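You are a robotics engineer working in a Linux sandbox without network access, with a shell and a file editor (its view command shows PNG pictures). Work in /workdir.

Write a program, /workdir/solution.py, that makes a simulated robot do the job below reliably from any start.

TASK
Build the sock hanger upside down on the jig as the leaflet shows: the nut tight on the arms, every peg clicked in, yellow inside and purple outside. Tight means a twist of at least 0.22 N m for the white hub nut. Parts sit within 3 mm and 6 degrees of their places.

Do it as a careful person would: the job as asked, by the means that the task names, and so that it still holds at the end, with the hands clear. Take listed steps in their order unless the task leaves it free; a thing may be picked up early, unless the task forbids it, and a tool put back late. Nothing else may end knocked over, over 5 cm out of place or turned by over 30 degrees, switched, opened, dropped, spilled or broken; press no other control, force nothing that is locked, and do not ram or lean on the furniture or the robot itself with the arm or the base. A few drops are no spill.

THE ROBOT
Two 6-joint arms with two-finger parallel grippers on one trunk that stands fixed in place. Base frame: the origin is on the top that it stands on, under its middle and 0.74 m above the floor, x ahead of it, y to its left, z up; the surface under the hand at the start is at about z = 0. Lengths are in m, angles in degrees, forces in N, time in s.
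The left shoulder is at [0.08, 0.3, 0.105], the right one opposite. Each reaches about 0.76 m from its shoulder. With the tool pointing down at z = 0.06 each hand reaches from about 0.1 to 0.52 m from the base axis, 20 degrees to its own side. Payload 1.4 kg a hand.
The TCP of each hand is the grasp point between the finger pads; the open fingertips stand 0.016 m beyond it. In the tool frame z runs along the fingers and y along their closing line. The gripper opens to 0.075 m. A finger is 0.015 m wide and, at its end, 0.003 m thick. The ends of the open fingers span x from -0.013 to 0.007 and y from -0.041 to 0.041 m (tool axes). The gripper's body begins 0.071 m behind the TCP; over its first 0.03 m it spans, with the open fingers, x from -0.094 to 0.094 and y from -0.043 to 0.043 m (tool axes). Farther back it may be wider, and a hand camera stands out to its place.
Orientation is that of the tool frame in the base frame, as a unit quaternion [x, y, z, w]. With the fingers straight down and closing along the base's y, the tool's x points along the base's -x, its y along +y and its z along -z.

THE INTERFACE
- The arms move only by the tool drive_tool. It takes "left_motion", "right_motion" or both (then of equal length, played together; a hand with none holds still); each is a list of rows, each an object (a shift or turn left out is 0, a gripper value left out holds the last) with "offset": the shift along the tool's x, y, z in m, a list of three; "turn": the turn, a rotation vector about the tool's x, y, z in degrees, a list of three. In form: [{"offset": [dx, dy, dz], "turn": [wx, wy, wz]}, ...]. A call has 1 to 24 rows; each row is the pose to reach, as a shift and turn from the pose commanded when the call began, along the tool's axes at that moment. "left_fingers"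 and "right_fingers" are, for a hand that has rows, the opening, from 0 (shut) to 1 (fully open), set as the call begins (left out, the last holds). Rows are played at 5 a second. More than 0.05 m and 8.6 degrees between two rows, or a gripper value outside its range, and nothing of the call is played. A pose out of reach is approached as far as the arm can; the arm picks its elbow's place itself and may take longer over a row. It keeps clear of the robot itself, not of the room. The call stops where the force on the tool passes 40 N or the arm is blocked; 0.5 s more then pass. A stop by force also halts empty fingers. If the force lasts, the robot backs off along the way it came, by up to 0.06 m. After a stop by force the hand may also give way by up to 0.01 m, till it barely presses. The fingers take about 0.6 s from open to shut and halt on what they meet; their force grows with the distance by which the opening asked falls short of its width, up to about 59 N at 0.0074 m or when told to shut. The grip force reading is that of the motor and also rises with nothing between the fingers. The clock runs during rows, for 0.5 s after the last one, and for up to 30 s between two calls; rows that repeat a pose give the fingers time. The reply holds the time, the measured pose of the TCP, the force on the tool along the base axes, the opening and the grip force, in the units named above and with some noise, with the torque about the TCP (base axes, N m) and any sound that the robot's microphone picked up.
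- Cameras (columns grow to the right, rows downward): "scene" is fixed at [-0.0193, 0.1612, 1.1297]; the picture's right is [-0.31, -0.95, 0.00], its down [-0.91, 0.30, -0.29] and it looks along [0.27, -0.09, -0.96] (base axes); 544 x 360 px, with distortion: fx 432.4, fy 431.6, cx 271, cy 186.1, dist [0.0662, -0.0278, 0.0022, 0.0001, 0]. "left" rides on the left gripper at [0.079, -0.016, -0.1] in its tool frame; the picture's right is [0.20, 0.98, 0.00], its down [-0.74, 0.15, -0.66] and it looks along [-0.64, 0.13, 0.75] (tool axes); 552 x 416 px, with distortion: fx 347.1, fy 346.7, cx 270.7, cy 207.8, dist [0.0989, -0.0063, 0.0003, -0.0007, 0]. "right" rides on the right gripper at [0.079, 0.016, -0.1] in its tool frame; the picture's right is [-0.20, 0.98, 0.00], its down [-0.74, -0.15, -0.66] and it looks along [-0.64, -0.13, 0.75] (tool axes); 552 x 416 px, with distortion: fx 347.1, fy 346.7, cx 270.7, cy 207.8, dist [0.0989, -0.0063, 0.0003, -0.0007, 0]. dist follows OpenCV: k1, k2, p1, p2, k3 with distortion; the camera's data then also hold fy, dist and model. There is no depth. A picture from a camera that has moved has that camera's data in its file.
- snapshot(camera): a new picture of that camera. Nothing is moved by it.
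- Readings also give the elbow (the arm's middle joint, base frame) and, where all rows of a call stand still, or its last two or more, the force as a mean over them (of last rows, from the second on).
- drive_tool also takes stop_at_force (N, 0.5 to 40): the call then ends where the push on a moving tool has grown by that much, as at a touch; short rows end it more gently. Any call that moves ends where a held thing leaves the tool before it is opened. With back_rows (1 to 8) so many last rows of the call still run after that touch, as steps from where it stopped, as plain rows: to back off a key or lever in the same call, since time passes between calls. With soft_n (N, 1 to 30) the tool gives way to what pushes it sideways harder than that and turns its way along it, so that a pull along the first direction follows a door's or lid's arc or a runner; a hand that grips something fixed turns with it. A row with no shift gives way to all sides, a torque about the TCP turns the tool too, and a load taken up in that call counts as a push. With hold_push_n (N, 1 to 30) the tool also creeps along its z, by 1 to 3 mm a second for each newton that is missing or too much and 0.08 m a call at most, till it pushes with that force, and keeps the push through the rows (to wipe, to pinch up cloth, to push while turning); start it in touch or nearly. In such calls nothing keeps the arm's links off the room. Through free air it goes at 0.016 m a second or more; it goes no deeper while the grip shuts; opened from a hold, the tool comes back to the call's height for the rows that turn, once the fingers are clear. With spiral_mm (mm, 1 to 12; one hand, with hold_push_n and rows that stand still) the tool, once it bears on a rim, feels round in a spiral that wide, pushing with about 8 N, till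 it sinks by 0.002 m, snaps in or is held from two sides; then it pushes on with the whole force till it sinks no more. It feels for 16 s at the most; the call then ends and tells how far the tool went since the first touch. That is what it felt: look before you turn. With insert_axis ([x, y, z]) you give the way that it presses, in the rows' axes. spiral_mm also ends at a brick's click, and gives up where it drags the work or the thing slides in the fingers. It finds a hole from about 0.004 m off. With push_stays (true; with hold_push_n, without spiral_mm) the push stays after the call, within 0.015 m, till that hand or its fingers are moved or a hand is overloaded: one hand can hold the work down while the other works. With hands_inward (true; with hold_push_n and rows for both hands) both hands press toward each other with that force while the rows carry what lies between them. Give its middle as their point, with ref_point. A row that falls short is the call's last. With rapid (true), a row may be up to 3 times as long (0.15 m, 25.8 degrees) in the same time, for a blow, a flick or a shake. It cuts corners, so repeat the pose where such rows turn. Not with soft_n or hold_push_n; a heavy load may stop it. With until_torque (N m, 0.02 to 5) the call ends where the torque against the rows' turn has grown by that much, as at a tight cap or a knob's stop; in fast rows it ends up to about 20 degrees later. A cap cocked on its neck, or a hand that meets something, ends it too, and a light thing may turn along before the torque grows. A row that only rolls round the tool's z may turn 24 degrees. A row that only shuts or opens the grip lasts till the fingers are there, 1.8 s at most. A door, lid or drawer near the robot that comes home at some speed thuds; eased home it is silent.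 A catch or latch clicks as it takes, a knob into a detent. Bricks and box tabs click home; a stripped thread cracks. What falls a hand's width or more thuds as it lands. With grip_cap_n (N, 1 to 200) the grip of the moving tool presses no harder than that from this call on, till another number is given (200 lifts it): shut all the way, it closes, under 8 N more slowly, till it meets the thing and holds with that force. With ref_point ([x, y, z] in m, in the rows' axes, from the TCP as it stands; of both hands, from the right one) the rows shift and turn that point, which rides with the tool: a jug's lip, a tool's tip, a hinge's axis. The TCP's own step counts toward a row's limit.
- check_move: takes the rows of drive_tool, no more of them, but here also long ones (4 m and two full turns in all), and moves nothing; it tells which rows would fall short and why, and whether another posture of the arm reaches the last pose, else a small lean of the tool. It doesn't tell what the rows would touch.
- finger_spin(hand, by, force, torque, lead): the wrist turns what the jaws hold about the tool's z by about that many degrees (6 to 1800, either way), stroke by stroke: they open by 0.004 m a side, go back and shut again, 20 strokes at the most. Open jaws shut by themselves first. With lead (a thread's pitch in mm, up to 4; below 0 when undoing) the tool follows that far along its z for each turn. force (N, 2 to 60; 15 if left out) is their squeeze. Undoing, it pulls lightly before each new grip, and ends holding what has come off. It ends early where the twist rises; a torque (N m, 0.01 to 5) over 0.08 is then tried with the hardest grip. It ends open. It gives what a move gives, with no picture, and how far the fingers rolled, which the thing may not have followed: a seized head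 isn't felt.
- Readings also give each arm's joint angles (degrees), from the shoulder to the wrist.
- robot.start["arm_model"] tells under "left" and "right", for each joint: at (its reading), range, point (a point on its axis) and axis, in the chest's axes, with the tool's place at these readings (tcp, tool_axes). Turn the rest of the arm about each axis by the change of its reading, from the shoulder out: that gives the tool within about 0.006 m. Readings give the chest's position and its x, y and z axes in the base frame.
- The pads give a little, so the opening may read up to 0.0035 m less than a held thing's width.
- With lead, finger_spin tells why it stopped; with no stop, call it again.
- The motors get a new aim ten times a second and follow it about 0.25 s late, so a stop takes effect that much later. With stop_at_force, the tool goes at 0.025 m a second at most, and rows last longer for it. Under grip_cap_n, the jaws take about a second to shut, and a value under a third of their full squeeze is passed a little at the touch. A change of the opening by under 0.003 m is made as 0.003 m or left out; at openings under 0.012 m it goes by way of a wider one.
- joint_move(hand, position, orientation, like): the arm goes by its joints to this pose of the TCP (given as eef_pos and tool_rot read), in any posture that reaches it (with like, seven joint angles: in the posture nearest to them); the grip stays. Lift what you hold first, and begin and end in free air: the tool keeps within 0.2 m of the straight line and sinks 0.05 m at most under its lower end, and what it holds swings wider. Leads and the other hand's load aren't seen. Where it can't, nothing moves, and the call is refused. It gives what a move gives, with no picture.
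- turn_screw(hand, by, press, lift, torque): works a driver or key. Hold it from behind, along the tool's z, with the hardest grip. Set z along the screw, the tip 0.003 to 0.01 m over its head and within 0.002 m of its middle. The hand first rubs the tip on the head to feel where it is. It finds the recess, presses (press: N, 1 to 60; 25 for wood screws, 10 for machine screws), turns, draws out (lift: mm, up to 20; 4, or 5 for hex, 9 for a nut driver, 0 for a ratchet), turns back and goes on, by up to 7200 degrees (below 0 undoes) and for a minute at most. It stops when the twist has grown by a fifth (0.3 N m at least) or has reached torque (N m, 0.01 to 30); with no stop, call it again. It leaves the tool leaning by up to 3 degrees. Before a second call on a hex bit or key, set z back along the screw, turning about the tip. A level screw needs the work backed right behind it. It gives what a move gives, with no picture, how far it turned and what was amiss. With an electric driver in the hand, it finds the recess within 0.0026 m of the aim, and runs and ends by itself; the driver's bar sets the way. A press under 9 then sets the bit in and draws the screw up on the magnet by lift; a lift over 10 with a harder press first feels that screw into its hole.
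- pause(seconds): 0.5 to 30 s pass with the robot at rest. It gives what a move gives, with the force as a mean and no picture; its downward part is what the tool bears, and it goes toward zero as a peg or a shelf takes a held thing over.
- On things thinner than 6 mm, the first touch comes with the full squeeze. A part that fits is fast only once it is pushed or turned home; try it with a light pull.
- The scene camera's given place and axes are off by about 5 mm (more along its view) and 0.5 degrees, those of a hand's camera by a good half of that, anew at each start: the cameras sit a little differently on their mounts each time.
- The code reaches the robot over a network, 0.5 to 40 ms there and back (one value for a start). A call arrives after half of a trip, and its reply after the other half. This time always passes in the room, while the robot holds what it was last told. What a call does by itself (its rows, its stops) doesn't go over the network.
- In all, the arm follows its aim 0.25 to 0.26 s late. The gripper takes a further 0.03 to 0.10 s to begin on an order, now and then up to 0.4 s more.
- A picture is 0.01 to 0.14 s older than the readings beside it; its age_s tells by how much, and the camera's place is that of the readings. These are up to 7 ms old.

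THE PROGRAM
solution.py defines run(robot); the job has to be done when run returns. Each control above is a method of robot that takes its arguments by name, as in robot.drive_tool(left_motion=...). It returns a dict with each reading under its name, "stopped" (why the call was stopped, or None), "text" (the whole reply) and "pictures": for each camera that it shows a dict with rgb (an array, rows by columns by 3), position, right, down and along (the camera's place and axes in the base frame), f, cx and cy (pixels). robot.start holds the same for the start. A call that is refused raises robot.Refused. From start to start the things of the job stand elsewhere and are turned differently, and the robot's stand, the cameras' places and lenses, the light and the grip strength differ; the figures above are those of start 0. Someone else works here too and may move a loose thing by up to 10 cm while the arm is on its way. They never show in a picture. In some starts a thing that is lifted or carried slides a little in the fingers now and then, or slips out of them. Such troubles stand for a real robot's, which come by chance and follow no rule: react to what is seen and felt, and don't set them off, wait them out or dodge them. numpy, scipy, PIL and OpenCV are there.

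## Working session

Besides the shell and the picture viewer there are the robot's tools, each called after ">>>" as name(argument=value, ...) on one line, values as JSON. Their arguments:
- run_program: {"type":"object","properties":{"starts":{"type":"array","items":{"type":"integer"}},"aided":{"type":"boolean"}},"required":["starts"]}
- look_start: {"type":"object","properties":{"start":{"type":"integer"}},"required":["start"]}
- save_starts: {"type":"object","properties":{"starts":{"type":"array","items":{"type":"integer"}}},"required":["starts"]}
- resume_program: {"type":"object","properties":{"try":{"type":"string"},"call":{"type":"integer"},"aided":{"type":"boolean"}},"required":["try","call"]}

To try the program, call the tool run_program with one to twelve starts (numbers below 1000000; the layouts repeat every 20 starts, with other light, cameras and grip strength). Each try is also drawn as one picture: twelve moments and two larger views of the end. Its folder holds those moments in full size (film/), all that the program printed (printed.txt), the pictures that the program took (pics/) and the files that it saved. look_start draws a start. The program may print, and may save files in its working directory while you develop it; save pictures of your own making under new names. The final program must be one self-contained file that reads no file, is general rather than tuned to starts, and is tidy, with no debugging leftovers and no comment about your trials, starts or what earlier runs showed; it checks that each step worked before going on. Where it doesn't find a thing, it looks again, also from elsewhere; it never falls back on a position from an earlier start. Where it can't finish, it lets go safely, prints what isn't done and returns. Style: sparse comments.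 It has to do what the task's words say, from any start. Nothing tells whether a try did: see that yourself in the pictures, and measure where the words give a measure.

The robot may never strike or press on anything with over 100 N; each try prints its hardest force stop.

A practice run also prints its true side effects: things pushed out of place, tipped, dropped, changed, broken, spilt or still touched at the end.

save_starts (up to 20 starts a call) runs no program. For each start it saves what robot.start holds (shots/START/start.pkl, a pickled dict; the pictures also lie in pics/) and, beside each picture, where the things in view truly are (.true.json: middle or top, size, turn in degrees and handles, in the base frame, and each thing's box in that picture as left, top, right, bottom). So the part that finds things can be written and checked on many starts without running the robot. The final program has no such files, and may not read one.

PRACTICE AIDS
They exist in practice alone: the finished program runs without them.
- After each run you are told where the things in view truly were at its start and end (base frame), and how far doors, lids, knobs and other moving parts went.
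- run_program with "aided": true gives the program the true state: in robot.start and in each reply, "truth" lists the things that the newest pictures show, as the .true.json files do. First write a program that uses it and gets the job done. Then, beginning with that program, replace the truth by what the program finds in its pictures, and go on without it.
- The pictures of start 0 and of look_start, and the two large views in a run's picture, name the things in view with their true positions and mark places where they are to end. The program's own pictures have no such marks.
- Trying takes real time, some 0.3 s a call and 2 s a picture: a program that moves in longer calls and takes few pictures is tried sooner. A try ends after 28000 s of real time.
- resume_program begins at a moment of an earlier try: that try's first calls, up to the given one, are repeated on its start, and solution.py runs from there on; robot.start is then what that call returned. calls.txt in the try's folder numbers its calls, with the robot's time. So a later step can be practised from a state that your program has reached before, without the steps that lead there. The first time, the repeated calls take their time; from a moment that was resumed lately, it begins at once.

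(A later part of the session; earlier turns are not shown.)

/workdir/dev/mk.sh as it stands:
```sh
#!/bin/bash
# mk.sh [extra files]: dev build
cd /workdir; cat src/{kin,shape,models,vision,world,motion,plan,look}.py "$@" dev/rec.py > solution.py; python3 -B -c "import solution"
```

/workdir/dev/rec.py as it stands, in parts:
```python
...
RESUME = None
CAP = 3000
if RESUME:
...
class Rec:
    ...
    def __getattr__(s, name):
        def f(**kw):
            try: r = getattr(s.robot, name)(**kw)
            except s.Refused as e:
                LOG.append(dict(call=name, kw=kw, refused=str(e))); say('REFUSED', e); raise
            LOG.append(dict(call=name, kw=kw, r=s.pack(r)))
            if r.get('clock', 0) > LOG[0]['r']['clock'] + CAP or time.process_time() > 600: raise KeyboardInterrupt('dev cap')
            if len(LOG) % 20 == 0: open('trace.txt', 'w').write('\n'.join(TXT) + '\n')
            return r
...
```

```bash
cd /workdir && cat src/look.py && cat dev/t1.py && cat dev/off.py && cat dev/hl.sh dev/tr.sh dev/two.sh && ls runs | tail -20 && nproc && free -g
```

```text
# ------------------------------------------------------------ looking about

# Azimuth towards the middle, radius, height, lean and roll of the tool.
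SWEEP = [(0, 0.24, 0.2, 25, 0), (35, 0.24, 0.2, 25, 0), (65, 0.24, 0.2, 25, 0),
         (65, 0.2, 0.16, 5, 20), (65, 0.18, 0.16, 3, -85), (35, 0.24, 0.16, 5, -30),
         (10, 0.24, 0.16, 5, 60), (-20, 0.24, 0.16, 5, 0), (-35, 0.24, 0.2, 25, 0),
         (-70, 0.22, 0.18, 15, 0), (-65, 0.18, 0.16, 3, 85)]


class Lookout:
    """Moves the hand cameras to where things can be found and measured."""

    def __init__(self, world, hands):
        self.world, self.hands, self.gazes = world, hands, []

    def survey(self):
        world = self.world
        views = [View(hand.robot.start["pictures"][hand.side], hand) for hand in self.hands]
        for hand in self.hands:
            hand.slide(shifted(spun(hand.pose, (0, 1, 0), -12, hand.pose[:3, 3]), (-0.03, 0, 0.05)))
            hand.resync()
        for offset in (0, 12, -12):
            for hand, (azimuth, radius, z, lean, roll) in itertools.product(self.hands, SWEEP):
                yaw = -(azimuth + offset) * SIDE[hand.side]
                T = downward(hand.foot + radius * direction(yaw) + z * UP, yaw, lean)
                hand.travel(inverse(hand.side, T @ flat(0, 0, 0, roll * SIDE[hand.side]))[0],
                            NEARLY_SHUT)
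                views.append(hand.picture())
            world.survey(sorted(views, key=lambda view: view.hand.side))
            DEV.pop('fits', None)  # DEV
            if world.jig.known and world.tray.known and world.leaflet.known:
                return
            views = views[:2]
        raise Setback("the jig, the tray or the leaflet was not found")

    def look(self, hand):
        view = hand.picture()
        self.world.update(view)
        note("look", view)  # DEV
        return view

    def viewpoints(self, hand, spot):
        """Tool poses that have the spot in view ahead of the fingertips, with their cost."""
        yaw = heading(spot - hand.foot)
        eye, ray = hand.camera.local[:3, 3], hand.camera.local[:3, :3] @ unit((0, -0.36, 1))
        turns = np.array([
            about(direction(yaw + 90), -lean) @ about(direction(yaw), sway)
            @ downward(spot, yaw + roll)[:3, :3] for lean in range(-30, 76, 15)
            for sway in range(-40, 41, 20) for roll in (-100, -50, 0, 50, 100)])
        before = [gaze for aim, gaze in self.gazes[-6:] if np.linalg.norm(aim - spot) < 0.05]
        stale = sum(np.exp(-np.square(turns @ ray - gaze @ ray).sum(1) / 0.15)
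                    + 0.6 * np.exp(-np.square(turns - gaze).sum((1, 2)) / 2) for gaze in before)
        lowest = 0.06 if self.world.hub.known and self.world.block.known else 0.125
        for distance in (0.2, 0.25, 0.31, 0.38, 0.46):
            tools = np.array([pose(R, spot - R @ (eye + distance * ray)) for R in turns])
            q, room = hand.solve(tools)
            costs = 10 * distance + stale + 2 * (turns @ ray)[:, 2]
            costs += span(q - hand.posture.joints)
            costs += 4 * np.linalg.norm(spot - hand.foot)
            for k in np.flatnonzero((room > 5) & (tools[:, 2, 3] > lowest)):
                yield costs[k], hand, tools[k]

    def look_at(self, spot, size, thing=None, hands=None):
        hands = hands or self.hands
        rooms = {hand: Room(hand) for hand in hands}
        others = [t for t in self.world.present() if t is not thing and t.parent not in hands]
        marks = spot + np.vstack([ring(0, 0, 0, 0.01, 4), ring(0, 0, 0, size, 8)])
        options = sorted((option for hand in hands for option in self.viewpoints(hand, spot)),
                         key=lambda option: option[0])
        usable = []
        for cost, hand, T in options:
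            if len(usable) > 2 and cost > min(option[0] for option in usable):
                break
            shown = hand.sees(T, marks) & ~screened((T @ hand.camera.local)[:3, 3], marks, others)
            if rooms[hand].pose_clearance(T) > 0.015:
                usable.append((cost + 6 * (1 - shown.mean()), hand, T))
        for _, hand, T in sorted(usable, key=lambda option: option[0])[:3]:
            self.gazes.append((spot, T[:3, :3]))
            with contextlib.suppress(Setback):
                hand.travel(T, None if hand.load else NEARLY_SHUT)
                return self.look(hand)
        return None

    def sight(self, thing, hands=None):
        """Measure a thing from close by."""
        for attempt in range(4):
            size = min(thing.kind.shape.radius, 0.035)
            view = self.look_at((thing.centre + thing.top) / 2, size, thing, hands)
            if not thing.known or view and thing.seen_in is view:
                return thing.known
            if attempt or not view:
                hands = None
        return False

    def search(self, parts, looks):
        for _ in range(looks):
            if part := next((part for part in parts if not part.known), None):
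                spot = self.world.likely_spot(part)
                note("search", part, spot)  # DEV
                self.look_at(spot, part.kind.shape.radius + 0.015)

    def calibrate(self):
        """Show each hand a well-known thing from several sides."""
        world = self.world
        marks = [thing for thing in (*world.arms, *world.pegs) if thing.seen_in]
        for hand in self.hands:
            def handiness(mark):
                company = sum(np.linalg.norm(mark.centre - other.centre) < 0.15 for other in marks)
                return 0.02 * min(company, 4) - abs(np.linalg.norm(mark.centre - hand.foot) - 0.36)

            mark = max([*marks, world.jig], key=handiness)
            for _ in range(5):
                self.look_at(mark.top, 0.02, mark, [hand])
from off import *
# rediscovery of pegs: forget the pegs in view, then discover
import re
for a in ('025:20','025:21'):
  L=loadlog(a); tr=open(rundir(a)+'/trace.txt').read()
  for g in re.findall(r'^\[(\d+)\] gripped \w+ peg',tr,re.M)[1::2]:
    k=[i for i in range(int(g)) if 'state' in L[i]][-2]; w,h,v=restore(L,k)
    p=min((p for p in w.pegs if p.known),key=lambda p:np.linalg.norm((p.centre-apply(h.pose,np.array([0,0,.04])))[:2])); T=p.pose; p.forget(); t=time.time(); w.discover(v,[p])
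    print(k,round(angle(T[:3,2],UP)),p.known and (round(angle(p.pose[:3,2],UP)),round(gap(p.pose,T)[0]*1e3),round(wrap(heading(p.pose[:3,0])-heading(T[:3,0]),180))),end='|')
  print()
# offline helpers on the real sources
from common import *
import json
NOTES=[]
def note(*a): NOTES.append(a)
DEV={}
load_src([n for n in 'kin shape models vision world motion plan look task'.split() if os.path.exists(f'/workdir/src/{n}.py')],globals())
def draw(w,view,scale=1.0,things=None):
    im=cv2.resize(np.uint8(view.image.clip(0,255))[...,::-1],None,fx=scale,fy=scale,interpolation=cv2.INTER_CUBIC)
    for t in (things or w.present()+view.hand.parts[:2]):
        e=w.edges(view,t,t.pose)
        for u in view.project(apply(t.pose,e.points)): cv2.circle(im,tuple((((u+.5)*scale-.5)*16).astype(int).tolist()),13,(0,0,255),-1,cv2.LINE_AA,4)
    return im
def truths(L):
    tr={}
    for e in L:
        for t in (e.get('truth') or e['r'].get('truth') or []): tr[(t['name'],tuple(t['centre']))]=t
    return list(tr.values())
def load_views(path,tags=None):
    L=pickle.load(open(path,'rb')); b=Belief(); H={h:Linkage(b,h) for h in SIDE}; w=World(b); H['left'].other,H['right'].other=H['right'],H['left']; views=[]; NOTES.clear()
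    for e in L:
        for h in H: H[h].read(e['r'])
        if e['kind']=='start': views+=[View(e['r']['pictures'][h],H[h]) for h in H]
        if e['kind']=='snap' and (not tags or e['tag'] in tags): views.append(View(e['pic'],H[e['h']]))
    views.sort(key=lambda v:v.hand.side); return L,H,w,views
def table_frame(st):
    tr=json.load(open(f'/workdir/shots/{st%20}/pics/000_scene.true.json'))['things']
    p0=[t for t in tr if 'yellow' in t['name']][0]; c=p0['centre'][:2] if st%20!=5 else (.177,-.14)
    return flat(*c,0,p0['yaw']+90)@flat(0.048,-0.075,0,0)
def shownotes(views,start=0,skip=()):
    last=None
    for n in NOTES[start:]:
        if n[0] in('fit','found') and str(n[2])[-3:] not in skip:
            if n[1] is not last: print('\n',views.index(n[1]),end=': '); last=n[1]
            print(f"{str(n[2])[:3]} {n[3].score*100:.0f} r{n[5]:.0f} x{n[6]:.0f}" if n[0]=='fit' else 'NEW',end='|')
    print()
def rundir(a):
    a=str(a)
    return sorted(glob.glob(f'/workdir/runs/*{a.split(":")[0]}_start{a.split(":")[1]}' if ':' in a else f'/workdir/runs/*_start{a}'))[-1]
def loadlog(a): return pickle.load(open(rundir(a)+'/log.pkl','rb'))
class FakeRobot:
    Refused=KeyError
    def __init__(s,r): s.start=r
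def unpack(p): return dict(p,rgb=cv2.imdecode(p['rgb'],1))
def restore(L,k):
    """world, hand and view as they were after snapshot k"""
    e=L[k]; side=e['kw']['camera']; r=next(x['r'] for x in L[k::-1] if 'r' in x and 'clock' in x['r'] and side+'_eef_pos' in x['r'])
    w=World(Belief()); H=[Hand(FakeRobot(r),w,s) for s in SIDE]; H[0].other,H[1].other=H[1],H[0]; h=H[side=='right']; st=e.get('state')
    if st:
        w.belief.cov*=1e-4
        if 'hands' in st:
            for g,(er,pl,cl) in zip(H,st['hands']): g.errors=er.copy(); g.parent.local=pl; g.camera.local=cl; g.correct(np.zeros(24))
        h.parent.local=st['tool']@inv(h.local); h.camera.local=inv(st['tool'])@st['cam']
        for i,T in st['things'].items(): w.things[i].put(T,spread(.5,.5,.5,.5,.5,.5))
        if h.posture.opening>.005 and r[side+'_grip_force']>3: h.load=min((p for p in w.parts if p.known),key=lambda p:np.linalg.norm(p.centre-h.pose[:3,3])); h.load.hand_to(h)
    return w,h,View(unpack(e['r']['pictures'][side]),h)
def synth(st):
    """world of a layout from the truth and the offline survey"""
    D=pickle.load(open(f'/workdir/worlds/{st}.pkl','rb')); r=pickle.load(open(f'/workdir/shots/{st}/start.pkl','rb'))
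    w=World(Belief()); H=[Hand(FakeRobot(r),w,s) for s in SIDE]; H[0].other,H[1].other=H[1],H[0]; B=table_frame(st)
    for k,T in D['things'].items(): w.things[k].put(T,spread(.5,.5,.5,.5,.5,.5))
    w.block.lay(B@flat(.17,.07,0,-90),1,1)
    tr=json.load(open(f'/workdir/shots/{st}/pics/000_scene.true.json'))['things']+D['truth']; A={}
    for t in tr:
        if t['name']=='hanger arm': A.setdefault((t['yaw'],round(t['centre'][0]*4),round(t['centre'][1]*4)),t)
        if 'nut' in t['name']: w.nut.lay(flat(*t['centre'][:2],0,0),1,1)
    for t in A.values():
        m=[a for a in w.arms if not a.known]
        if m and all(np.linalg.norm(a.centre-t['centre'])>.03 and abs(wrap(heading(a.pose[:3,0])-t['yaw']))>1.5 for a in w.arms if a.known): m[0].lay(flat(*t['centre'][:2],0,t['yaw'])@ARM.rests[0],1,1)
    t=[t for t in tr if t['name']=='hanger hub'][0]
    if not w.hub.known or st==13:
        R=HUB.rests[0 if t['centre'][2]<.035 else 2]; w.hub.lay(flat(*t['centre'][:2],0,t['yaw'])@R,1,1)
    return w,H
def topmap(w,s=700,extra=()):
    im=np.full((int(1.0*s),int(1.3*s),3),255,np.uint8); px=lambda p:np.int32(np.stack([(.75-p[...,1])*s,(.92-p[...,0])*s],-1))
    for y in (-.3,.3):
        for r in (.042,.4,.5,.6,.7): cv2.circle(im,px(np.array([.06,y])).tolist(),int(r*s),(200,200,200),1)
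    for sh,T in [(t.kind.shape,t.pose) for t in w.present()]+list(extra):
        for so in sh.solids: cv2.polylines(im,[cv2.convexHull(px(apply(T,so.reshape(-1,3))))],True,(0,0,0),1)
    return im
def builder(L,k):
    """the Builder as dumped after call k"""
    import zlib; src=open('/workdir/dev/rec.py').read(); g=dict(globals(),zlib=zlib); exec(src[src.index('def undump'):src.index('RESUME = ')],g)
    r=next(x['r'] for x in L[k::-1] if 'r' in x and 'left_eef_pos' in x['r']); b=Builder(FakeRobot(r)); g['undump'](b,L[k]['dump']); return b
def scatter(panels,bad,size=520):
    ims=[]
    for name,x,y in panels:
        im=np.full((size,size,3),255,np.uint8); f=lambda v,a:20+(v-a.min())/(np.ptp(a)+1e-9)*(size-40)
        for u,v,b in zip(f(x,x),size-f(y,y),bad): cv2.circle(im,(int(u),int(v)),3,(0,0,255) if b else (0,160,0),-1)
        cv2.putText(im,f'{name} x {x.min():.0f}..{x.max():.0f} y {y.min():.0f}..{y.max():.0f}',(5,14),0,.5,(0,0,0),1); cv2.rectangle(im,(0,0),(size-1,size-1),0,1); ims.append(im)
    cv2.imwrite('/workdir/v/a.png',np.hstack(ims))
#!/bin/bash
# hl.sh start from to : short headlines
/workdir/dev/tr.sh $1 | awk -F'[][]' -v a=$2 -v b=$3 '$2>=a && $2<=b' | sed -E 's/ at \[[^]]*\]//; s/ tilt [0-2] [0-2] True//; s/ cpu [0-9]+//; s/down \[0. 0. 0.\]/down/; s/ cost / c/; s/yellow peg/yel/; s/purple peg/pur/' | cut -c1-130
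#!/bin/bash
# tr.sh start [from to] : trace; without range only the headlines
d=$(ls -d /workdir/runs/*_start$1 | tail -1)
if [ -z "$2" ]; then grep -vE '^\[[0-9]+\]   ' $d/trace.txt | grep -vE '^ |^Trace|^$' | cut -c1-200
else awk -F'[][]' -v a=$2 -v b=$3 '$2>=a && $2<=b' $d/trace.txt | cut -c1-${W:-210}; fi | sed -E 's/np.float(64|32)//g; s/([0-9]\.[0-9]{4})[0-9]+/\1/g; s/ +/ /g'
#!/bin/bash
# two.sh sv-args : overlay above raw
cd /workdir/dev; python3 sv.py "$@"; cp ../v/a.png ../v/b.png; python3 sv.py "$@" raw; python3 -c "
import cv2,numpy as np
cv2.imwrite('/workdir/v/a.png',np.vstack([cv2.imread('/workdir/v/%s.png'%n) for n in 'ab']))"
019_start3
020_start2
021_start3
022_start0
022_start4
022_start5
022_start8
023_start0
023_start2
023_start4
023_start5
023_start6
023_start9
024_start5
025_start20
025_start21
025_start25
025_start26
025_start27
025_start29
2
               total        used        free      shared  buff/cache   available
Mem:               3           0           3           0           0           3
Swap:              0           0           0
```

```bash
cd /workdir && sed -n 345,412p src/world.py && sed -i 's/^CAP = 3000/CAP = 4000/; s/process_time() > 600/process_time() > 900/' dev/rec.py && cat dev/sv.py && cd dev && ./two.sh 025:20 634-637
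```

```text
                 for d in np.linalg.cholesky(cov).T]
        doubt = min(2.5 * math.sqrt(np.square(moves).sum((0, 2)).mean()) + 1.5, 60)
        start, reach = T, doubt
        if kind is TRAY and doubt > 6 or (
                kind is PEG and doubt > 0.018 * view.pixels_per_metre(thing.centre)
                and isinstance(thing.parent, Thing)):
            return None
        if doubt > 9 and kind not in (*FINGERS, LEAFLET):
            patch = self.patch(view, thing, apply(T, kind.marks.centre), doubt)
            _, moved, share, cover = patch.match(kind.marks, T)
            if share > 0.6 and cover > 0.6:
                start, reach = moved, 6 + doubt / 5
            elif doubt > 18:
                return False if share > 0.8 and thing.edge_colour else None
        fit, share = self.refine(view, thing, T, cov, start, reach)
        if fit is None or share < least_share:
            return None
        surprise = fit.step @ np.linalg.solve(cov, fit.step)
        note("fit", view, thing, fit, share, doubt, surprise)  # DEV
        if fit.score < kind.score * (0.75 + 0.25 * ramp(doubt, 3, 10)):
            return False if share > 0.7 else None
        if surprise > 30:
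            thing.unsettle(1.0)
            view.hand.doubt(0.03)
            return None
        self.belief.update(H, cov, fit.step, fit.cov)
        thing.seen_in, thing.share = view, share
        return True

    def identify(self, view, thing):
        """Switch to a look-alike pose of the thing where that explains more of the view."""
        cov = self.belief.relative(thing, view.hand.camera)[1]
        twins, merits = [np.eye(4), *thing.kind.twins], []
        stands = [s for s in (self.jig, self.block) if s.known and thing.kind is HUB
                  and thing.pose[2, 2] > 0.9 and gap(s.pose, thing.pose)[0] < 0.1]
        for twin in twins:
            T, A = thing.pose @ twin, adjoint(inv(twin))
            fit, _ = self.refine(view, thing, T, A @ cov @ A.T, T, 4)
            merit = fit.count * (fit.score - 0.45 + 0.05 * (T[2, 2] > 0.9)) if fit else 0.0
            merits.append(merit + sum(50 * abs(s.pose[:3, 0] @ T[:3, 0]) for s in stands))
        merits[0] += 0.5
        thing.relabel(twins[np.argmax(merits)])

    def observe(self, view):
        for thing in self.present() * 2:
            if thing.seen_in is not view and self.track(view, thing):
                clear = thing.share ** 2 * view.pixels_per_metre(thing.centre)
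                if thing.kind.twins and not thing.parent and clear > 1.1 * thing.clearest:
                    thing.clearest = clear
                    self.identify(view, thing)

    def cover(self, view, thing):
        """Share of a thing's expected silhouette that has its colour, if that can be seen."""
        uv = np.argwhere(view.silhouette([thing], 0))[::7, ::-1]
        if len(uv) < 25 or np.linalg.norm(thing.centre - view.camera[:3, 3]) > 0.4:
            return None
        depth = apply(inv(view.camera), thing.centre)[2] + 0.5 * thing.kind.shape.radius
        rays = np.column_stack([(uv - view.middle) / view.focal, np.ones(len(uv))])
        pts, floor = apply(view.camera, rays * depth), self.support(thing.centre) + 0.003
        pts = np.where(pts[:, 2:] < floor, view.ground(uv, floor), pts)
        shown = view.lookup(view.inside, uv) & ~self.hidden(view, thing, pts)
        shown &= view.lookup(view.colours["black"], uv) < 0.5
        framed = view.lookup(view.inside, view.project(apply(thing.pose, thing.kind.shape.probes)))
        if depth < 0.05 or shown.mean() < 0.6 or framed.mean() < 0.5:
            return None
        return view.lookup(view.colours[thing.colour], uv[shown]).mean()

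    def check_slip(self, view, part):
# sv.py run k|a-b ... [raw] [z=x0,y0,x1,y1] [c=cols] [s=scale]: overlays of snapshots
from off import *
A=sys.argv[1:]; O=dict(a.split('=') for a in A if '=' in a); ims=[]; L=loadlog(A[0]); ks=[]
for a in A[1:]:
    if a[0]=='@': L=loadlog(a[1:])
    elif a[0].isdigit(): lo,hi=(a.split('-')*2)[:2]; ks+=[(L,k) for k in range(int(lo),min(int(hi)+1,len(L))) if L[k]['call']=='snapshot']
z=[int(x) for x in O.get('z','0,0,552,416').split(',')]; c=int(O.get('c',min(len(ks),3 if len(ks)<7 else 4 if len(ks)<17 else 5))); s=float(O.get('s',min(1650/c,900)/(z[2]-z[0])))
for L,k in ks:
    w,h,v=restore(L,k)
    im=draw(w,v,s,h.parts[2:] if 'raw' in A else None)[int(z[1]*s):int(z[3]*s),int(z[0]*s):int(z[2]*s)].copy()
    ims.append(cv2.putText(im,f'{k}{h.side[0]}',(5,22),0,.7,(0,255,255),2))
mos(ims,'/workdir/v/a.png',c)Traceback (most recent call last):
  File "/workdir/dev/sv.py", line 7, in <module>
    z=[int(x) for x in O.get('z','0,0,552,416').split(',')]; c=int(O.get('c',min(len(ks),3 if len(ks)<7 else 4 if len(ks)<17 else 5))); s=float(O.get('s',min(1650/c,900)/(z[2]-z[0])))
                                                                                                                                                              ~~~~^~
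ZeroDivisionError: division by zero
Traceback (most recent call last):
  File "/workdir/dev/sv.py", line 7, in <module>
    z=[int(x) for x in O.get('z','0,0,552,416').split(',')]; c=int(O.get('c',min(len(ks),3 if len(ks)<7 else 4 if len(ks)<17 else 5))); s=float(O.get('s',min(1650/c,900)/(z[2]-z[0])))
                                                                                                                                                              ~~~~^~
ZeroDivisionError: division by zero
```

```bash
cd /workdir/dev && python3 sv.py 025:20 639 767 s=1.3
```

```text
(no output)
```

View /workdir/v/a.png

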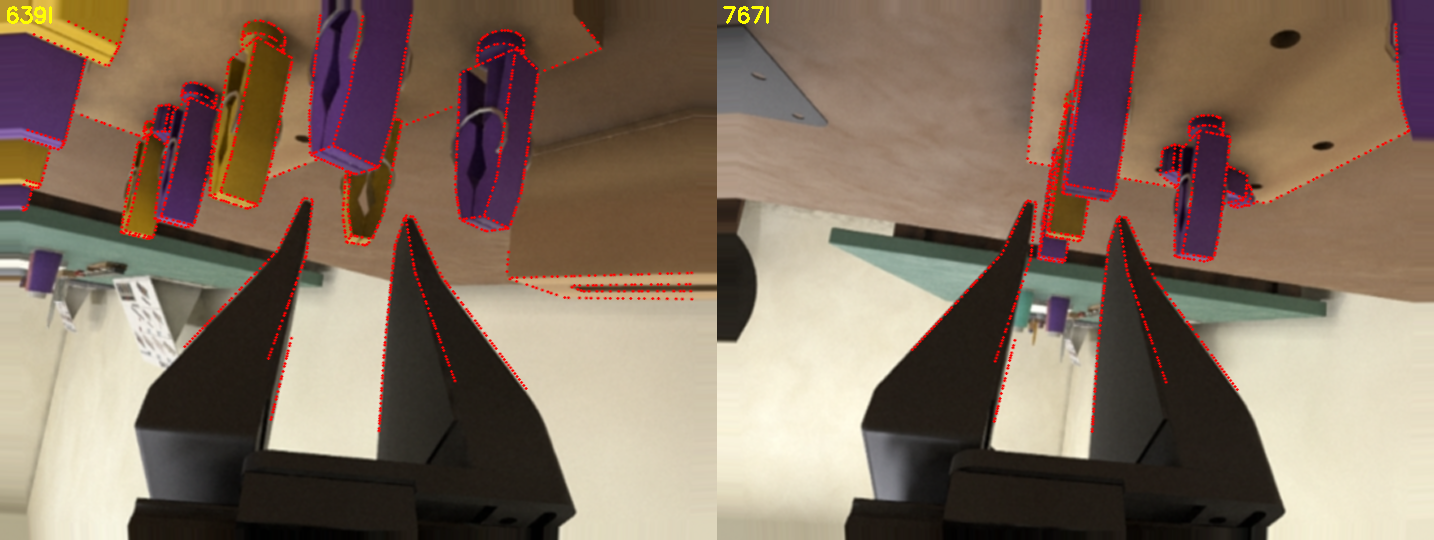

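```bash
cd /workdir && cat dev/res.py; for s in 21 26 29; do dev/tr.sh $s | grep MARK | tr '\n' ' '; echo; done
```

```text
# res.py start call [start call ...]: put those dumps into the built solution.py for resume_program
from off import *
import base64
s=open('/workdir/solution.py').read(); D={}
for a,k in zip(sys.argv[1::2],map(int,sys.argv[2::2])):
    L=loadlog(a); D[next(x['r']['clock'] for x in L[k::-1] if 'clock' in x.get('r',{}))]=base64.b64encode(L[k]['dump']); print(rundir(a))
open('/workdir/solution.py','w').write(s.replace('RESUME = None','RESUME = '+repr(D)))
[441] MARK [928] MARK 
[774] MARK [1295] MARK 
[989] MARK [1515] MARK 
```

```bash
cd /workdir && dev/mk.sh src/task.py && cd dev && python3 res.py 025:21 928 025:26 1295 && ls ../runs/025_start21
```

```text
/workdir/runs/025_start21
/workdir/runs/025_start26
calls.txt
film
film.png
log.pkl
pics
printed.txt
solution.py
trace.txt
```

>>> resume_program(try="025_start21", call=928)

```text
start 21: the program ran to its end; ended at 1602 s after 70 calls; force stops 0; side effects: none; picture: runs/026_start21/film.png
truly, at the start (base frame, m): hanger hub middle [0.573, 0.049, 0.03], turned -85.0 degrees; hanger arm middle [0.173, 0.436, 0.008], turned 9.0 degrees; hanger arm middle [0.568, 0.54, 0.008], turned -101.0 degrees; hanger arm middle [0.151, 0.611, 0.008], turned -166.0 degrees; hanger arm middle [0.44, 0.564, 0.008], turned 97.0 degrees; hanger arm middle [0.244, 0.705, 0.008], turned -20.0 degrees; hanger arm middle [0.363, 0.608, 0.008], turned -89.0 degrees; white hub nut middle [0.237, -0.116, 0.011], turned 29.0 degrees; yellow hanger peg middle [0.277, 0.11, 0.037], turned -90.0 degrees; yellow hanger peg middle [0.325, 0.06, 0.037], turned -90.0 degrees; yellow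 hanger peg middle [0.277, 0.01, 0.037], turned -90.0 degrees; yellow hanger peg middle [0.325, -0.04, 0.037], turned -90.0 degrees; yellow hanger peg middle [0.373, 0.06, 0.037], turned -90.0 degrees; yellow hanger peg middle [0.373, 0.01, 0.037], turned -90.0 degrees; purple hanger peg middle [0.277, 0.06, 0.037], turned -90.0 degrees; purple hanger peg middle [0.277, -0.04, 0.037], turned -90.0 degrees
truly, at the end (base frame, m): hanger hub middle [0.39, 0.35, 0.062], turned -90.0 degrees; hanger arm middle [0.456, 0.312, 0.078], turned -29.0 degrees; hanger arm middle [0.323, 0.312, 0.078], turned -150.0 degrees; hanger arm middle [0.389, 0.274, 0.078], turned -90.0 degrees; hanger arm middle [0.456, 0.388, 0.078], turned 30.0 degrees; hanger arm middle [0.389, 0.427, 0.078], turned 91.0 degrees; hanger arm middle [0.323, 0.388, 0.078], turned 151.0 degrees; white hub nut middle [0.39, 0.35, 0.096], turned 108.0 degrees; yellow hanger peg middle [0.32, 0.39, 0.106], turned -30.0 degrees; yellow hanger peg middle [0.389, 0.43, 0.106], turned -90.0 degrees; yellow hanger peg middle [0.459, 0.31, 0.106], turned -29.0 degrees; yellow hanger peg middle [0.459, 0.39, 0.106], turned 29.0 degrees; yellow hanger peg middle [0.389, 0.271, 0.106], turned -91.0 degrees; yellow hanger peg middle [0.321, 0.31, 0.106], turned 30.0 degrees; purple hanger peg middle [0.279, 0.412, 0.107], turned -29.0 degrees; purple hanger peg middle [0.499, 0.288, 0.106], turned -29.0 degrees
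The sock hanger is built.
cpu 4
```

```bash
cd /workdir && dev/tr.sh 21
```

```text
[0] MARK
[0] MARK
[6] swung 0.7856 -0.9155
[9] swung 0.831 -0.9168
[12] swung 1.022 -0.8431
[15] swung 1.705 -0.8867
[36] swung -0.1996 -1.517
[39] swung -0.0189 -1.713
[42] swung 0.2524 -1.613
[45] swung 0.8561 -1.796
[67] swung 0.7567 -0.5241
```

View /workdir/runs/026_start21/film.png

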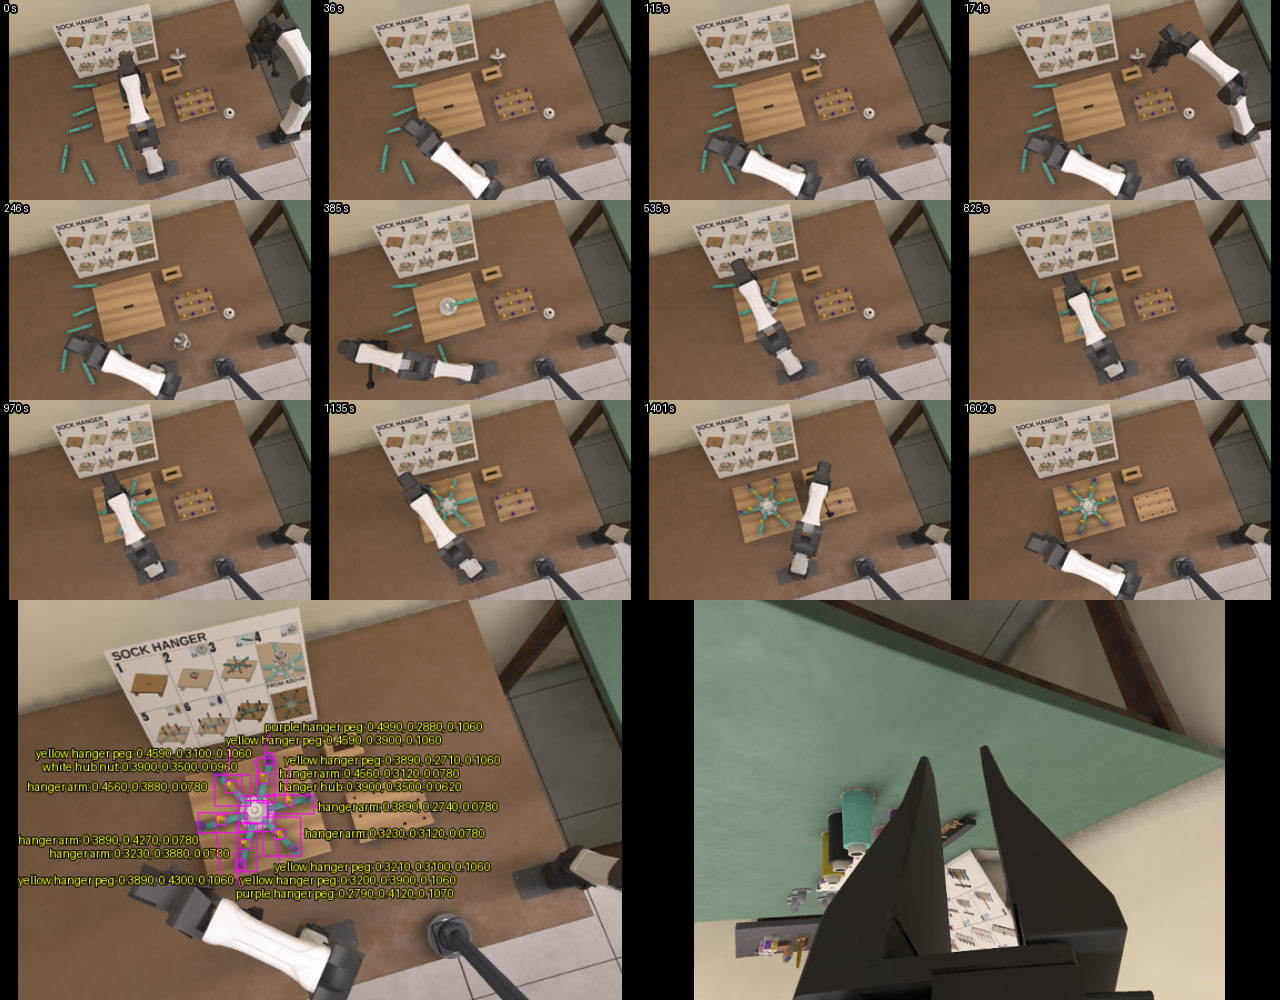

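```bash
cd /workdir && dev/mk.sh src/task.py && grep -c "RESUME = None" solution.py
```

```text
1
```

>>> run_program(starts=[23,28,30,31,32,33,34,35,36,37,38,39])

```text
start 23: the simulator could not run this start; take another

start 28: the simulator could not run this start; take another

start 30: the simulator could not run this start; take another

start 31: the program ran to its end; ended at 2020 s after 1135 calls; force stops 0; side effects: none; picture: runs/027_start31/film.png
truly, at the start (base frame, m): hanger hub middle [0.056, -0.141, 0.041], turned -1.0 degrees; hanger arm middle [0.256, 0.187, 0.008], turned -116.0 degrees; hanger arm middle [0.361, 0.185, 0.008], turned 87.0 degrees; hanger arm middle [0.353, 0.367, 0.008], turned -81.0 degrees; hanger arm middle [0.48, 0.199, 0.008], turned -75.0 degrees; hanger arm middle [0.147, 0.094, 0.008], turned 142.0 degrees; hanger arm middle [0.626, 0.227, 0.008], turned 53.0 degrees; white hub nut middle [0.491, -0.416, 0.011], turned 95.0 degrees; yellow hanger peg middle [0.277, -0.29, 0.037], turned -90.0 degrees; yellow hanger peg middle [0.325, -0.34, 0.037], turned -90.0 degrees; yellow hanger peg middle [0.277, -0.39, 0.037], turned -90.0 degrees; yellow hanger peg middle [0.325, -0.44, 0.037], turned -90.0 degrees; yellow hanger peg middle [0.373, -0.34, 0.037], turned -90.0 degrees; yellow hanger peg middle [0.373, -0.39, 0.037], turned -90.0 degrees; purple hanger peg middle [0.277, -0.34, 0.037], turned -90.0 degrees; purple hanger peg middle [0.277, -0.44, 0.037], turned -90.0 degrees
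truly, at the end (base frame, m): hanger hub middle [0.39, -0.05, 0.062], turned -91.0 degrees; hanger arm middle [0.324, -0.087, 0.078], turned -150.0 degrees; hanger arm middle [0.324, -0.01, 0.078], turned 150.0 degrees; hanger arm middle [0.391, 0.026, 0.078], turned 89.0 degrees; hanger arm middle [0.389, -0.127, 0.078], turned -90.0 degrees; hanger arm middle [0.456, -0.09, 0.078], turned -31.0 degrees; hanger arm middle [0.457, -0.012, 0.078], turned 30.0 degrees; white hub nut middle [0.39, -0.05, 0.096], turned 141.0 degrees; yellow hanger peg middle [0.321, -0.009, 0.106], turned -30.0 degrees; yellow hanger peg middle [0.391, 0.03, 0.106], turned -90.0 degrees; yellow hanger peg middle [0.321, -0.089, 0.106], turned 30.0 degrees; yellow hanger peg middle [0.459, -0.01, 0.106], turned 31.0 degrees; yellow hanger peg middle [0.459, -0.092, 0.106], turned -31.0 degrees; yellow hanger peg middle [0.389, -0.13, 0.106], turned -89.0 degrees; purple hanger peg middle [0.281, 0.014, 0.106], turned -30.0 degrees; purple hanger peg middle [0.499, 0.013, 0.106], turned 31.0 degrees
The sock hanger is built.
cpu 128

start 32: the program ran to its end; ended at 2093 s after 1193 calls; force stops 0; side effects: none; picture: runs/027_start32/film.png
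truly, at the start (base frame, m): hanger hub middle [0.163, 0.217, 0.041], turned -79.0 degrees; hanger arm middle [0.182, 0.289, 0.008], turned 113.0 degrees; hanger arm middle [0.348, 0.585, 0.008], turned -134.0 degrees; hanger arm middle [0.578, 0.472, 0.008], turned -79.0 degrees; hanger arm middle [0.448, 0.496, 0.008], turned -80.0 degrees; hanger arm middle [0.087, 0.494, 0.008], turned -30.0 degrees; hanger arm middle [0.51, 0.521, 0.008], turned -95.0 degrees; white hub nut middle [0.515, -0.148, 0.011], turned 139.0 degrees; yellow hanger peg middle [0.277, 0.01, 0.037], turned -90.0 degrees; yellow hanger peg middle [0.325, -0.04, 0.037], turned -90.0 degrees; yellow hanger peg middle [0.277, -0.09, 0.037], turned -90.0 degrees; yellow hanger peg middle [0.373, -0.04, 0.037], turned -90.0 degrees; yellow hanger peg middle [0.373, -0.09, 0.037], turned -90.0 degrees; purple hanger peg middle [0.277, -0.04, 0.037], turned -90.0 degrees; purple hanger peg middle [0.277, -0.14, 0.037], turned -90.0 degrees; purple hanger peg middle [0.325, 0.01, 0.037], turned -90.0 degrees
truly, at the end (base frame, m): hanger hub middle [0.39, 0.25, 0.062], turned 90.0 degrees; hanger arm middle [0.39, 0.173, 0.078], turned -90.0 degrees; hanger arm middle [0.324, 0.212, 0.078], turned -150.0 degrees; hanger arm middle [0.458, 0.212, 0.078], turned -29.0 degrees; hanger arm middle [0.391, 0.327, 0.078], turned 90.0 degrees; hanger arm middle [0.457, 0.289, 0.078], turned 30.0 degrees; hanger arm middle [0.323, 0.288, 0.078], turned 151.0 degrees; white hub nut middle [0.39, 0.25, 0.096], turned 169.0 degrees; yellow hanger peg middle [0.391, 0.33, 0.106], turned -91.0 degrees; yellow hanger peg middle [0.321, 0.211, 0.106], turned -150.0 degrees; yellow hanger peg middle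 [0.32, 0.29, 0.106], turned -29.0 degrees; yellow hanger peg middle [0.459, 0.291, 0.106], turned 29.0 degrees; yellow hanger peg middle [0.39, 0.17, 0.106], turned -90.0 degrees; yellow hanger peg middle [0.46, 0.21, 0.106], turned -30.0 degrees; purple hanger peg middle [0.28, 0.312, 0.106], turned -29.0 degrees; purple hanger peg middle [0.499, 0.313, 0.106], turned 30.0 degrees
The sock hanger is built.
cpu 150

start 33: the simulator could not run this start; take another

start 34: the simulator could not run this start; take another

start 35: the simulator could not run this start; take another

start 36: the program ran to its end; ended at 1964 s after 1106 calls; force stops 0; side effects: none; picture: runs/027_start36/film.png
truly, at the start (base frame, m): hanger hub middle [0.534, -0.187, 0.029], turned -163.0 degrees; hanger arm middle [0.327, 0.382, 0.008], turned 2.0 degrees; hanger arm middle [0.187, 0.233, 0.008], turned -32.0 degrees; hanger arm middle [0.179, 0.544, 0.008], turned -101.0 degrees; hanger arm middle [0.462, 0.318, 0.008], turned 177.0 degrees; hanger arm middle [0.435, 0.521, 0.008], turned 143.0 degrees; hanger arm middle [0.517, 0.507, 0.008], turned 87.0 degrees; white hub nut middle [0.154, -0.265, 0.011], turned 27.0 degrees; yellow hanger peg middle [0.277, -0.09, 0.037], turned -90.0 degrees; yellow hanger peg middle [0.325, -0.14, 0.037], turned -90.0 degrees; yellow hanger peg middle [0.277, -0.19, 0.037], turned -90.0 degrees; yellow hanger peg middle [0.325, -0.24, 0.037], turned -90.0 degrees; yellow hanger peg middle [0.373, -0.14, 0.037], turned -90.0 degrees; yellow hanger peg middle [0.373, -0.19, 0.037], turned -90.0 degrees; purple hanger peg middle [0.277, -0.14, 0.037], turned -90.0 degrees; purple hanger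 peg middle [0.277, -0.24, 0.037], turned -90.0 degrees
truly, at the end (base frame, m): hanger hub middle [0.39, 0.151, 0.062], turned -90.0 degrees; hanger arm middle [0.391, 0.074, 0.078], turned -90.0 degrees; hanger arm middle [0.457, 0.189, 0.078], turned 30.0 degrees; hanger arm middle [0.323, 0.112, 0.078], turned -150.0 degrees; hanger arm middle [0.324, 0.188, 0.078], turned 150.0 degrees; hanger arm middle [0.39, 0.227, 0.078], turned 90.0 degrees; hanger arm middle [0.457, 0.112, 0.078], turned -30.0 degrees; white hub nut middle [0.39, 0.151, 0.096], turned 46.0 degrees; yellow hanger peg middle [0.39, 0.23, 0.106], turned -90.0 degrees; yellow hanger peg middle [0.321, 0.19, 0.106], turned -30.0 degrees; yellow hanger peg middle [0.46, 0.19, 0.106], turned 29.0 degrees; yellow hanger peg middle [0.391, 0.071, 0.106], turned -89.0 degrees; yellow hanger peg middle [0.321, 0.111, 0.106], turned -149.0 degrees; purple hanger peg middle [0.499, 0.213, 0.106], turned 30.0 degrees; purple hanger peg middle [0.281, 0.088, 0.106], turned -149.0 degrees; purple hanger peg middle [0.281, 0.212, 0.106], turned -29.0 degrees
The sock hanger is built.
cpu 138

start 37: the simulator could not run this start; take another

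start 38: the simulator could not run this start; take another

start 39: the program ran to its end; ended at 2051 s after 1150 calls; force stops 0; side effects: none; picture: runs/027_start39/film.png
truly, at the start (base frame, m): hanger hub middle [0.532, -0.221, 0.055], turned -90.0 degrees; hanger arm middle [0.288, 0.412, 0.008], turned 112.0 degrees; hanger arm middle [0.454, 0.272, 0.008], turned -160.0 degrees; hanger arm middle [0.304, 0.171, 0.008], turned 176.0 degrees; hanger arm middle [0.553, 0.116, 0.008], turned 104.0 degrees; hanger arm middle [0.57, 0.337, 0.008], turned 95.0 degrees; hanger arm middle [0.209, 0.267, 0.008], turned -33.0 degrees; white hub nut middle [0.666, -0.25, 0.011], turned -151.0 degrees; yellow hanger peg middle [0.277, -0.24, 0.037], turned -90.0 degrees; yellow hanger peg middle [0.325, -0.29, 0.037], turned -90.0 degrees; yellow hanger peg middle [0.277, -0.34, 0.037], turned -90.0 degrees; yellow hanger peg middle [0.325, -0.39, 0.037], turned -90.0 degrees; yellow hanger peg middle [0.373, -0.29, 0.037], turned -90.0 degrees; yellow hanger peg middle [0.373, -0.34, 0.037], turned -90.0 degrees; purple hanger peg middle [0.277, -0.29, 0.037], turned -90.0 degrees; purple hanger peg middle [0.277, -0.39, 0.037], turned -90.0 degrees
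truly, at the end (base frame, m): hanger hub middle [0.39, -0.001, 0.062], turned -90.0 degrees; hanger arm middle [0.323, -0.04, 0.078], turned -149.0 degrees; hanger arm middle [0.39, 0.076, 0.078], turned 90.0 degrees; hanger arm middle [0.457, 0.038, 0.078], turned 31.0 degrees; hanger arm middle [0.323, 0.038, 0.078], turned 151.0 degrees; hanger arm middle [0.391, -0.077, 0.078], turned -89.0 degrees; hanger arm middle [0.456, -0.038, 0.078], turned -29.0 degrees; white hub nut middle [0.39, -0.001, 0.096], turned -163.0 degrees; yellow hanger peg middle [0.32, -0.041, 0.107], turned -148.0 degrees; yellow hanger peg middle [0.459, -0.04, 0.106], turned -28.0 degrees; yellow hanger peg middle [0.391, -0.08, 0.106], turned -88.0 degrees; yellow hanger peg middle [0.459, 0.04, 0.106], turned 31.0 degrees; yellow hanger peg middle [0.39, 0.08, 0.106], turned -89.0 degrees; yellow hanger peg middle [0.32, 0.039, 0.106], turned -29.0 degrees; purple hanger peg middle [0.39, 0.126, 0.106], turned -91.0 degrees; purple hanger peg middle [0.28, -0.065, 0.107], turned 31.0 degrees
The sock hanger is built.
cpu 163
```

```bash
cd /workdir; ls -la runs | tail -15; for d in runs/027_*; do echo $d $(ls $d | tr '\n' ' '); done; df -h /workdir /tmp | cat; du -sh runs; free -m
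```

```text
drwxr-xr-x  4 agent agent 4096 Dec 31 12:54 025_start27
drwxr-xr-x  4 agent agent 4096 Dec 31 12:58 025_start29
drwxr-xr-x  4 agent agent 4096 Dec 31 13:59 026_start21
drwxr-xr-x  4 agent agent 4096 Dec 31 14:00 027_start23
drwxr-xr-x  4 agent agent 4096 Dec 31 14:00 027_start28
drwxr-xr-x  4 agent agent 4096 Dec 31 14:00 027_start30
drwxr-xr-x  4 agent agent 4096 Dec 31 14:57 027_start31
drwxr-xr-x  4 agent agent 4096 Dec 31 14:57 027_start32
drwxr-xr-x  4 agent agent 4096 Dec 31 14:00 027_start33
drwxr-xr-x  4 agent agent 4096 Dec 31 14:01 027_start34
drwxr-xr-x  4 agent agent 4096 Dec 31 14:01 027_start35
drwxr-xr-x  4 agent agent 4096 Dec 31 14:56 027_start36
drwxr-xr-x  4 agent agent 4096 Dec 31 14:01 027_start37
drwxr-xr-x  4 agent agent 4096 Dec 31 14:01 027_start38
drwxr-xr-x  4 agent agent 4096 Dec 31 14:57 027_start39
runs/027_start23 pics printed.txt solution.py trace.txt
runs/027_start28 pics printed.txt solution.py trace.txt
runs/027_start30 pics printed.txt solution.py trace.txt
runs/027_start31 calls.txt film film.png log.pkl pics printed.txt solution.py trace.txt
runs/027_start32 calls.txt film film.png log.pkl pics printed.txt solution.py trace.txt
runs/027_start33 pics printed.txt solution.py trace.txt
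runs/027_start34 pics printed.txt solution.py trace.txt
runs/027_start35 pics printed.txt solution.py trace.txt
runs/027_start36 calls.txt film film.png log.pkl pics printed.txt solution.py trace.txt
runs/027_start37 pics printed.txt solution.py trace.txt
runs/027_start38 pics printed.txt solution.py trace.txt
runs/027_start39 calls.txt film film.png log.pkl pics printed.txt solution.py trace.txt
Filesystem      Size  Used Avail Use% Mounted on
/dev/vda        252G  6.8G   75G   9% /
/dev/vda        252G  6.8G   75G   9% /
5.0G	runs
               total        used        free      shared  buff/cache   available
Mem:            3984         292        3768          13          95        3692
Swap:              0           0           0
```

```bash
cd /workdir && for s in 31 32 36 39; do echo "== $s"; dev/tr.sh $s | grep -E "SETBACK|stale|slip|touch|gone|DRAG|tight|swung|search|REFUSED|EXC" | cut -c1-110 | tr '\n' ';'; echo; done
```

```text
== 31
[129] slip 0.2108 0.4908 ((0.0027), 0.3452);[610] tight 0.0149;[1007] swung 1.315 -0.2956;[1029] swung -0.7701 -0.8378;[1032] swung 1.977 -0.8854;[1056] swung 0.5249 -0.8048;[1059] swung -0.1307 -0.6686;[1062] swung 0.5752 -0.914;[1065] swung 2.683 -0.8196;[1085] swung -0.5529 -1.02;[1088] swung -0.4191 -0.8392;[1094] swung -0.4498 -0.9141;[1113] swung 0.5508 -0.8205;[1133] swung 0.0138 -0.1137;
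== 32
[256] SETBACK the grip on the arm failed ['install', 'pick'];[256] search arm [0.19 0.3 0.01];[261] search arm [0.43 0.46 0.01];[265] gone arm 0.2065;[265] search arm [0.16 0.34 0.01];[298] search arm [0.09 0.49 0.01];[393] slip 0.4536 0.7369 ((0.0045), 4.1701);[662] tight 0.0146;[1025] swung 0.7598 -0.7054;[1028] swung 0.3964 -0.6139;[1031] swung 2.272 -0.7865;[1052] swung 0.2948 -1.234;[1055] swung 1.993 -1.085;[1076] swung 1.836 -1.965;[1098] swung 1.746 -1.919;[1120] swung 0.5925 -1.96;[1123] swung 2.351 -1.85;[1144] swung 0.7979 -1.852;[1147] swung 1.009 -1.765;[1150] swung 0.5926 -1.809;[1171] swung -0.0652 -0.7772;[1191] swung 0.1498 -0.5993;
== 36
[185] gone arm 0.0;[186] stale the arm lies otherwise than thought;[269] slip 0.4932 0.7904 ((0.0015), 4.1802);[269] stale the arm has slid in the fingers;[582] tight 0.0150;[708] touch 0.0016;[962] SETBACK the fingers did not get round the purple peg ['install', 'pick'];[998] swung 1.462 -0.6379;[1019] swung 0.2794 -0.9707;[1022] swung 2.801 -1.058;[1045] swung 1.821 -1.908;[1069] swung 0.8127 -1.89;[1072] swung 0.6019 -1.979;[1075] swung 0.8847 -1.932;[1078] swung 0.8339 -1.907;[1081] swung 0.9694 -1.942;[1084] swung 0.2447 -1.92;[1104] swung 0.7948 -0.565;
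== 39
[110] search hub [ 0.52 -0.68 0.01];[114] search hub [ 0.58 -0.09 0.01];[120] search hub [0.05 0.15 0.07];[123] search hub [ 0.56 -0.24 0.01];[128] search hub [ 0.56 -0.2 0.01];[134] stale the hub lies otherwise than thought;[137] stale the hub lies otherwise than thought;[627] tight 0.0148;[1032] swung 1.585 -1.345;[1057] swung 0.8759 -1.594;[1061] swung 0.6302 -1.186;[1064] swung 1.704 -1.077;[1088] swung 0.6717 -1.712;[1093] swung 1.044 -1.605;[1098] swung 2.162 -1.693;[1119] swung 0.8247 -1.558;[1122] swung 0.7936 -1.49;[1125] swung 0.7541 -1.411;[1148] swung 1.099 -0.213;
```

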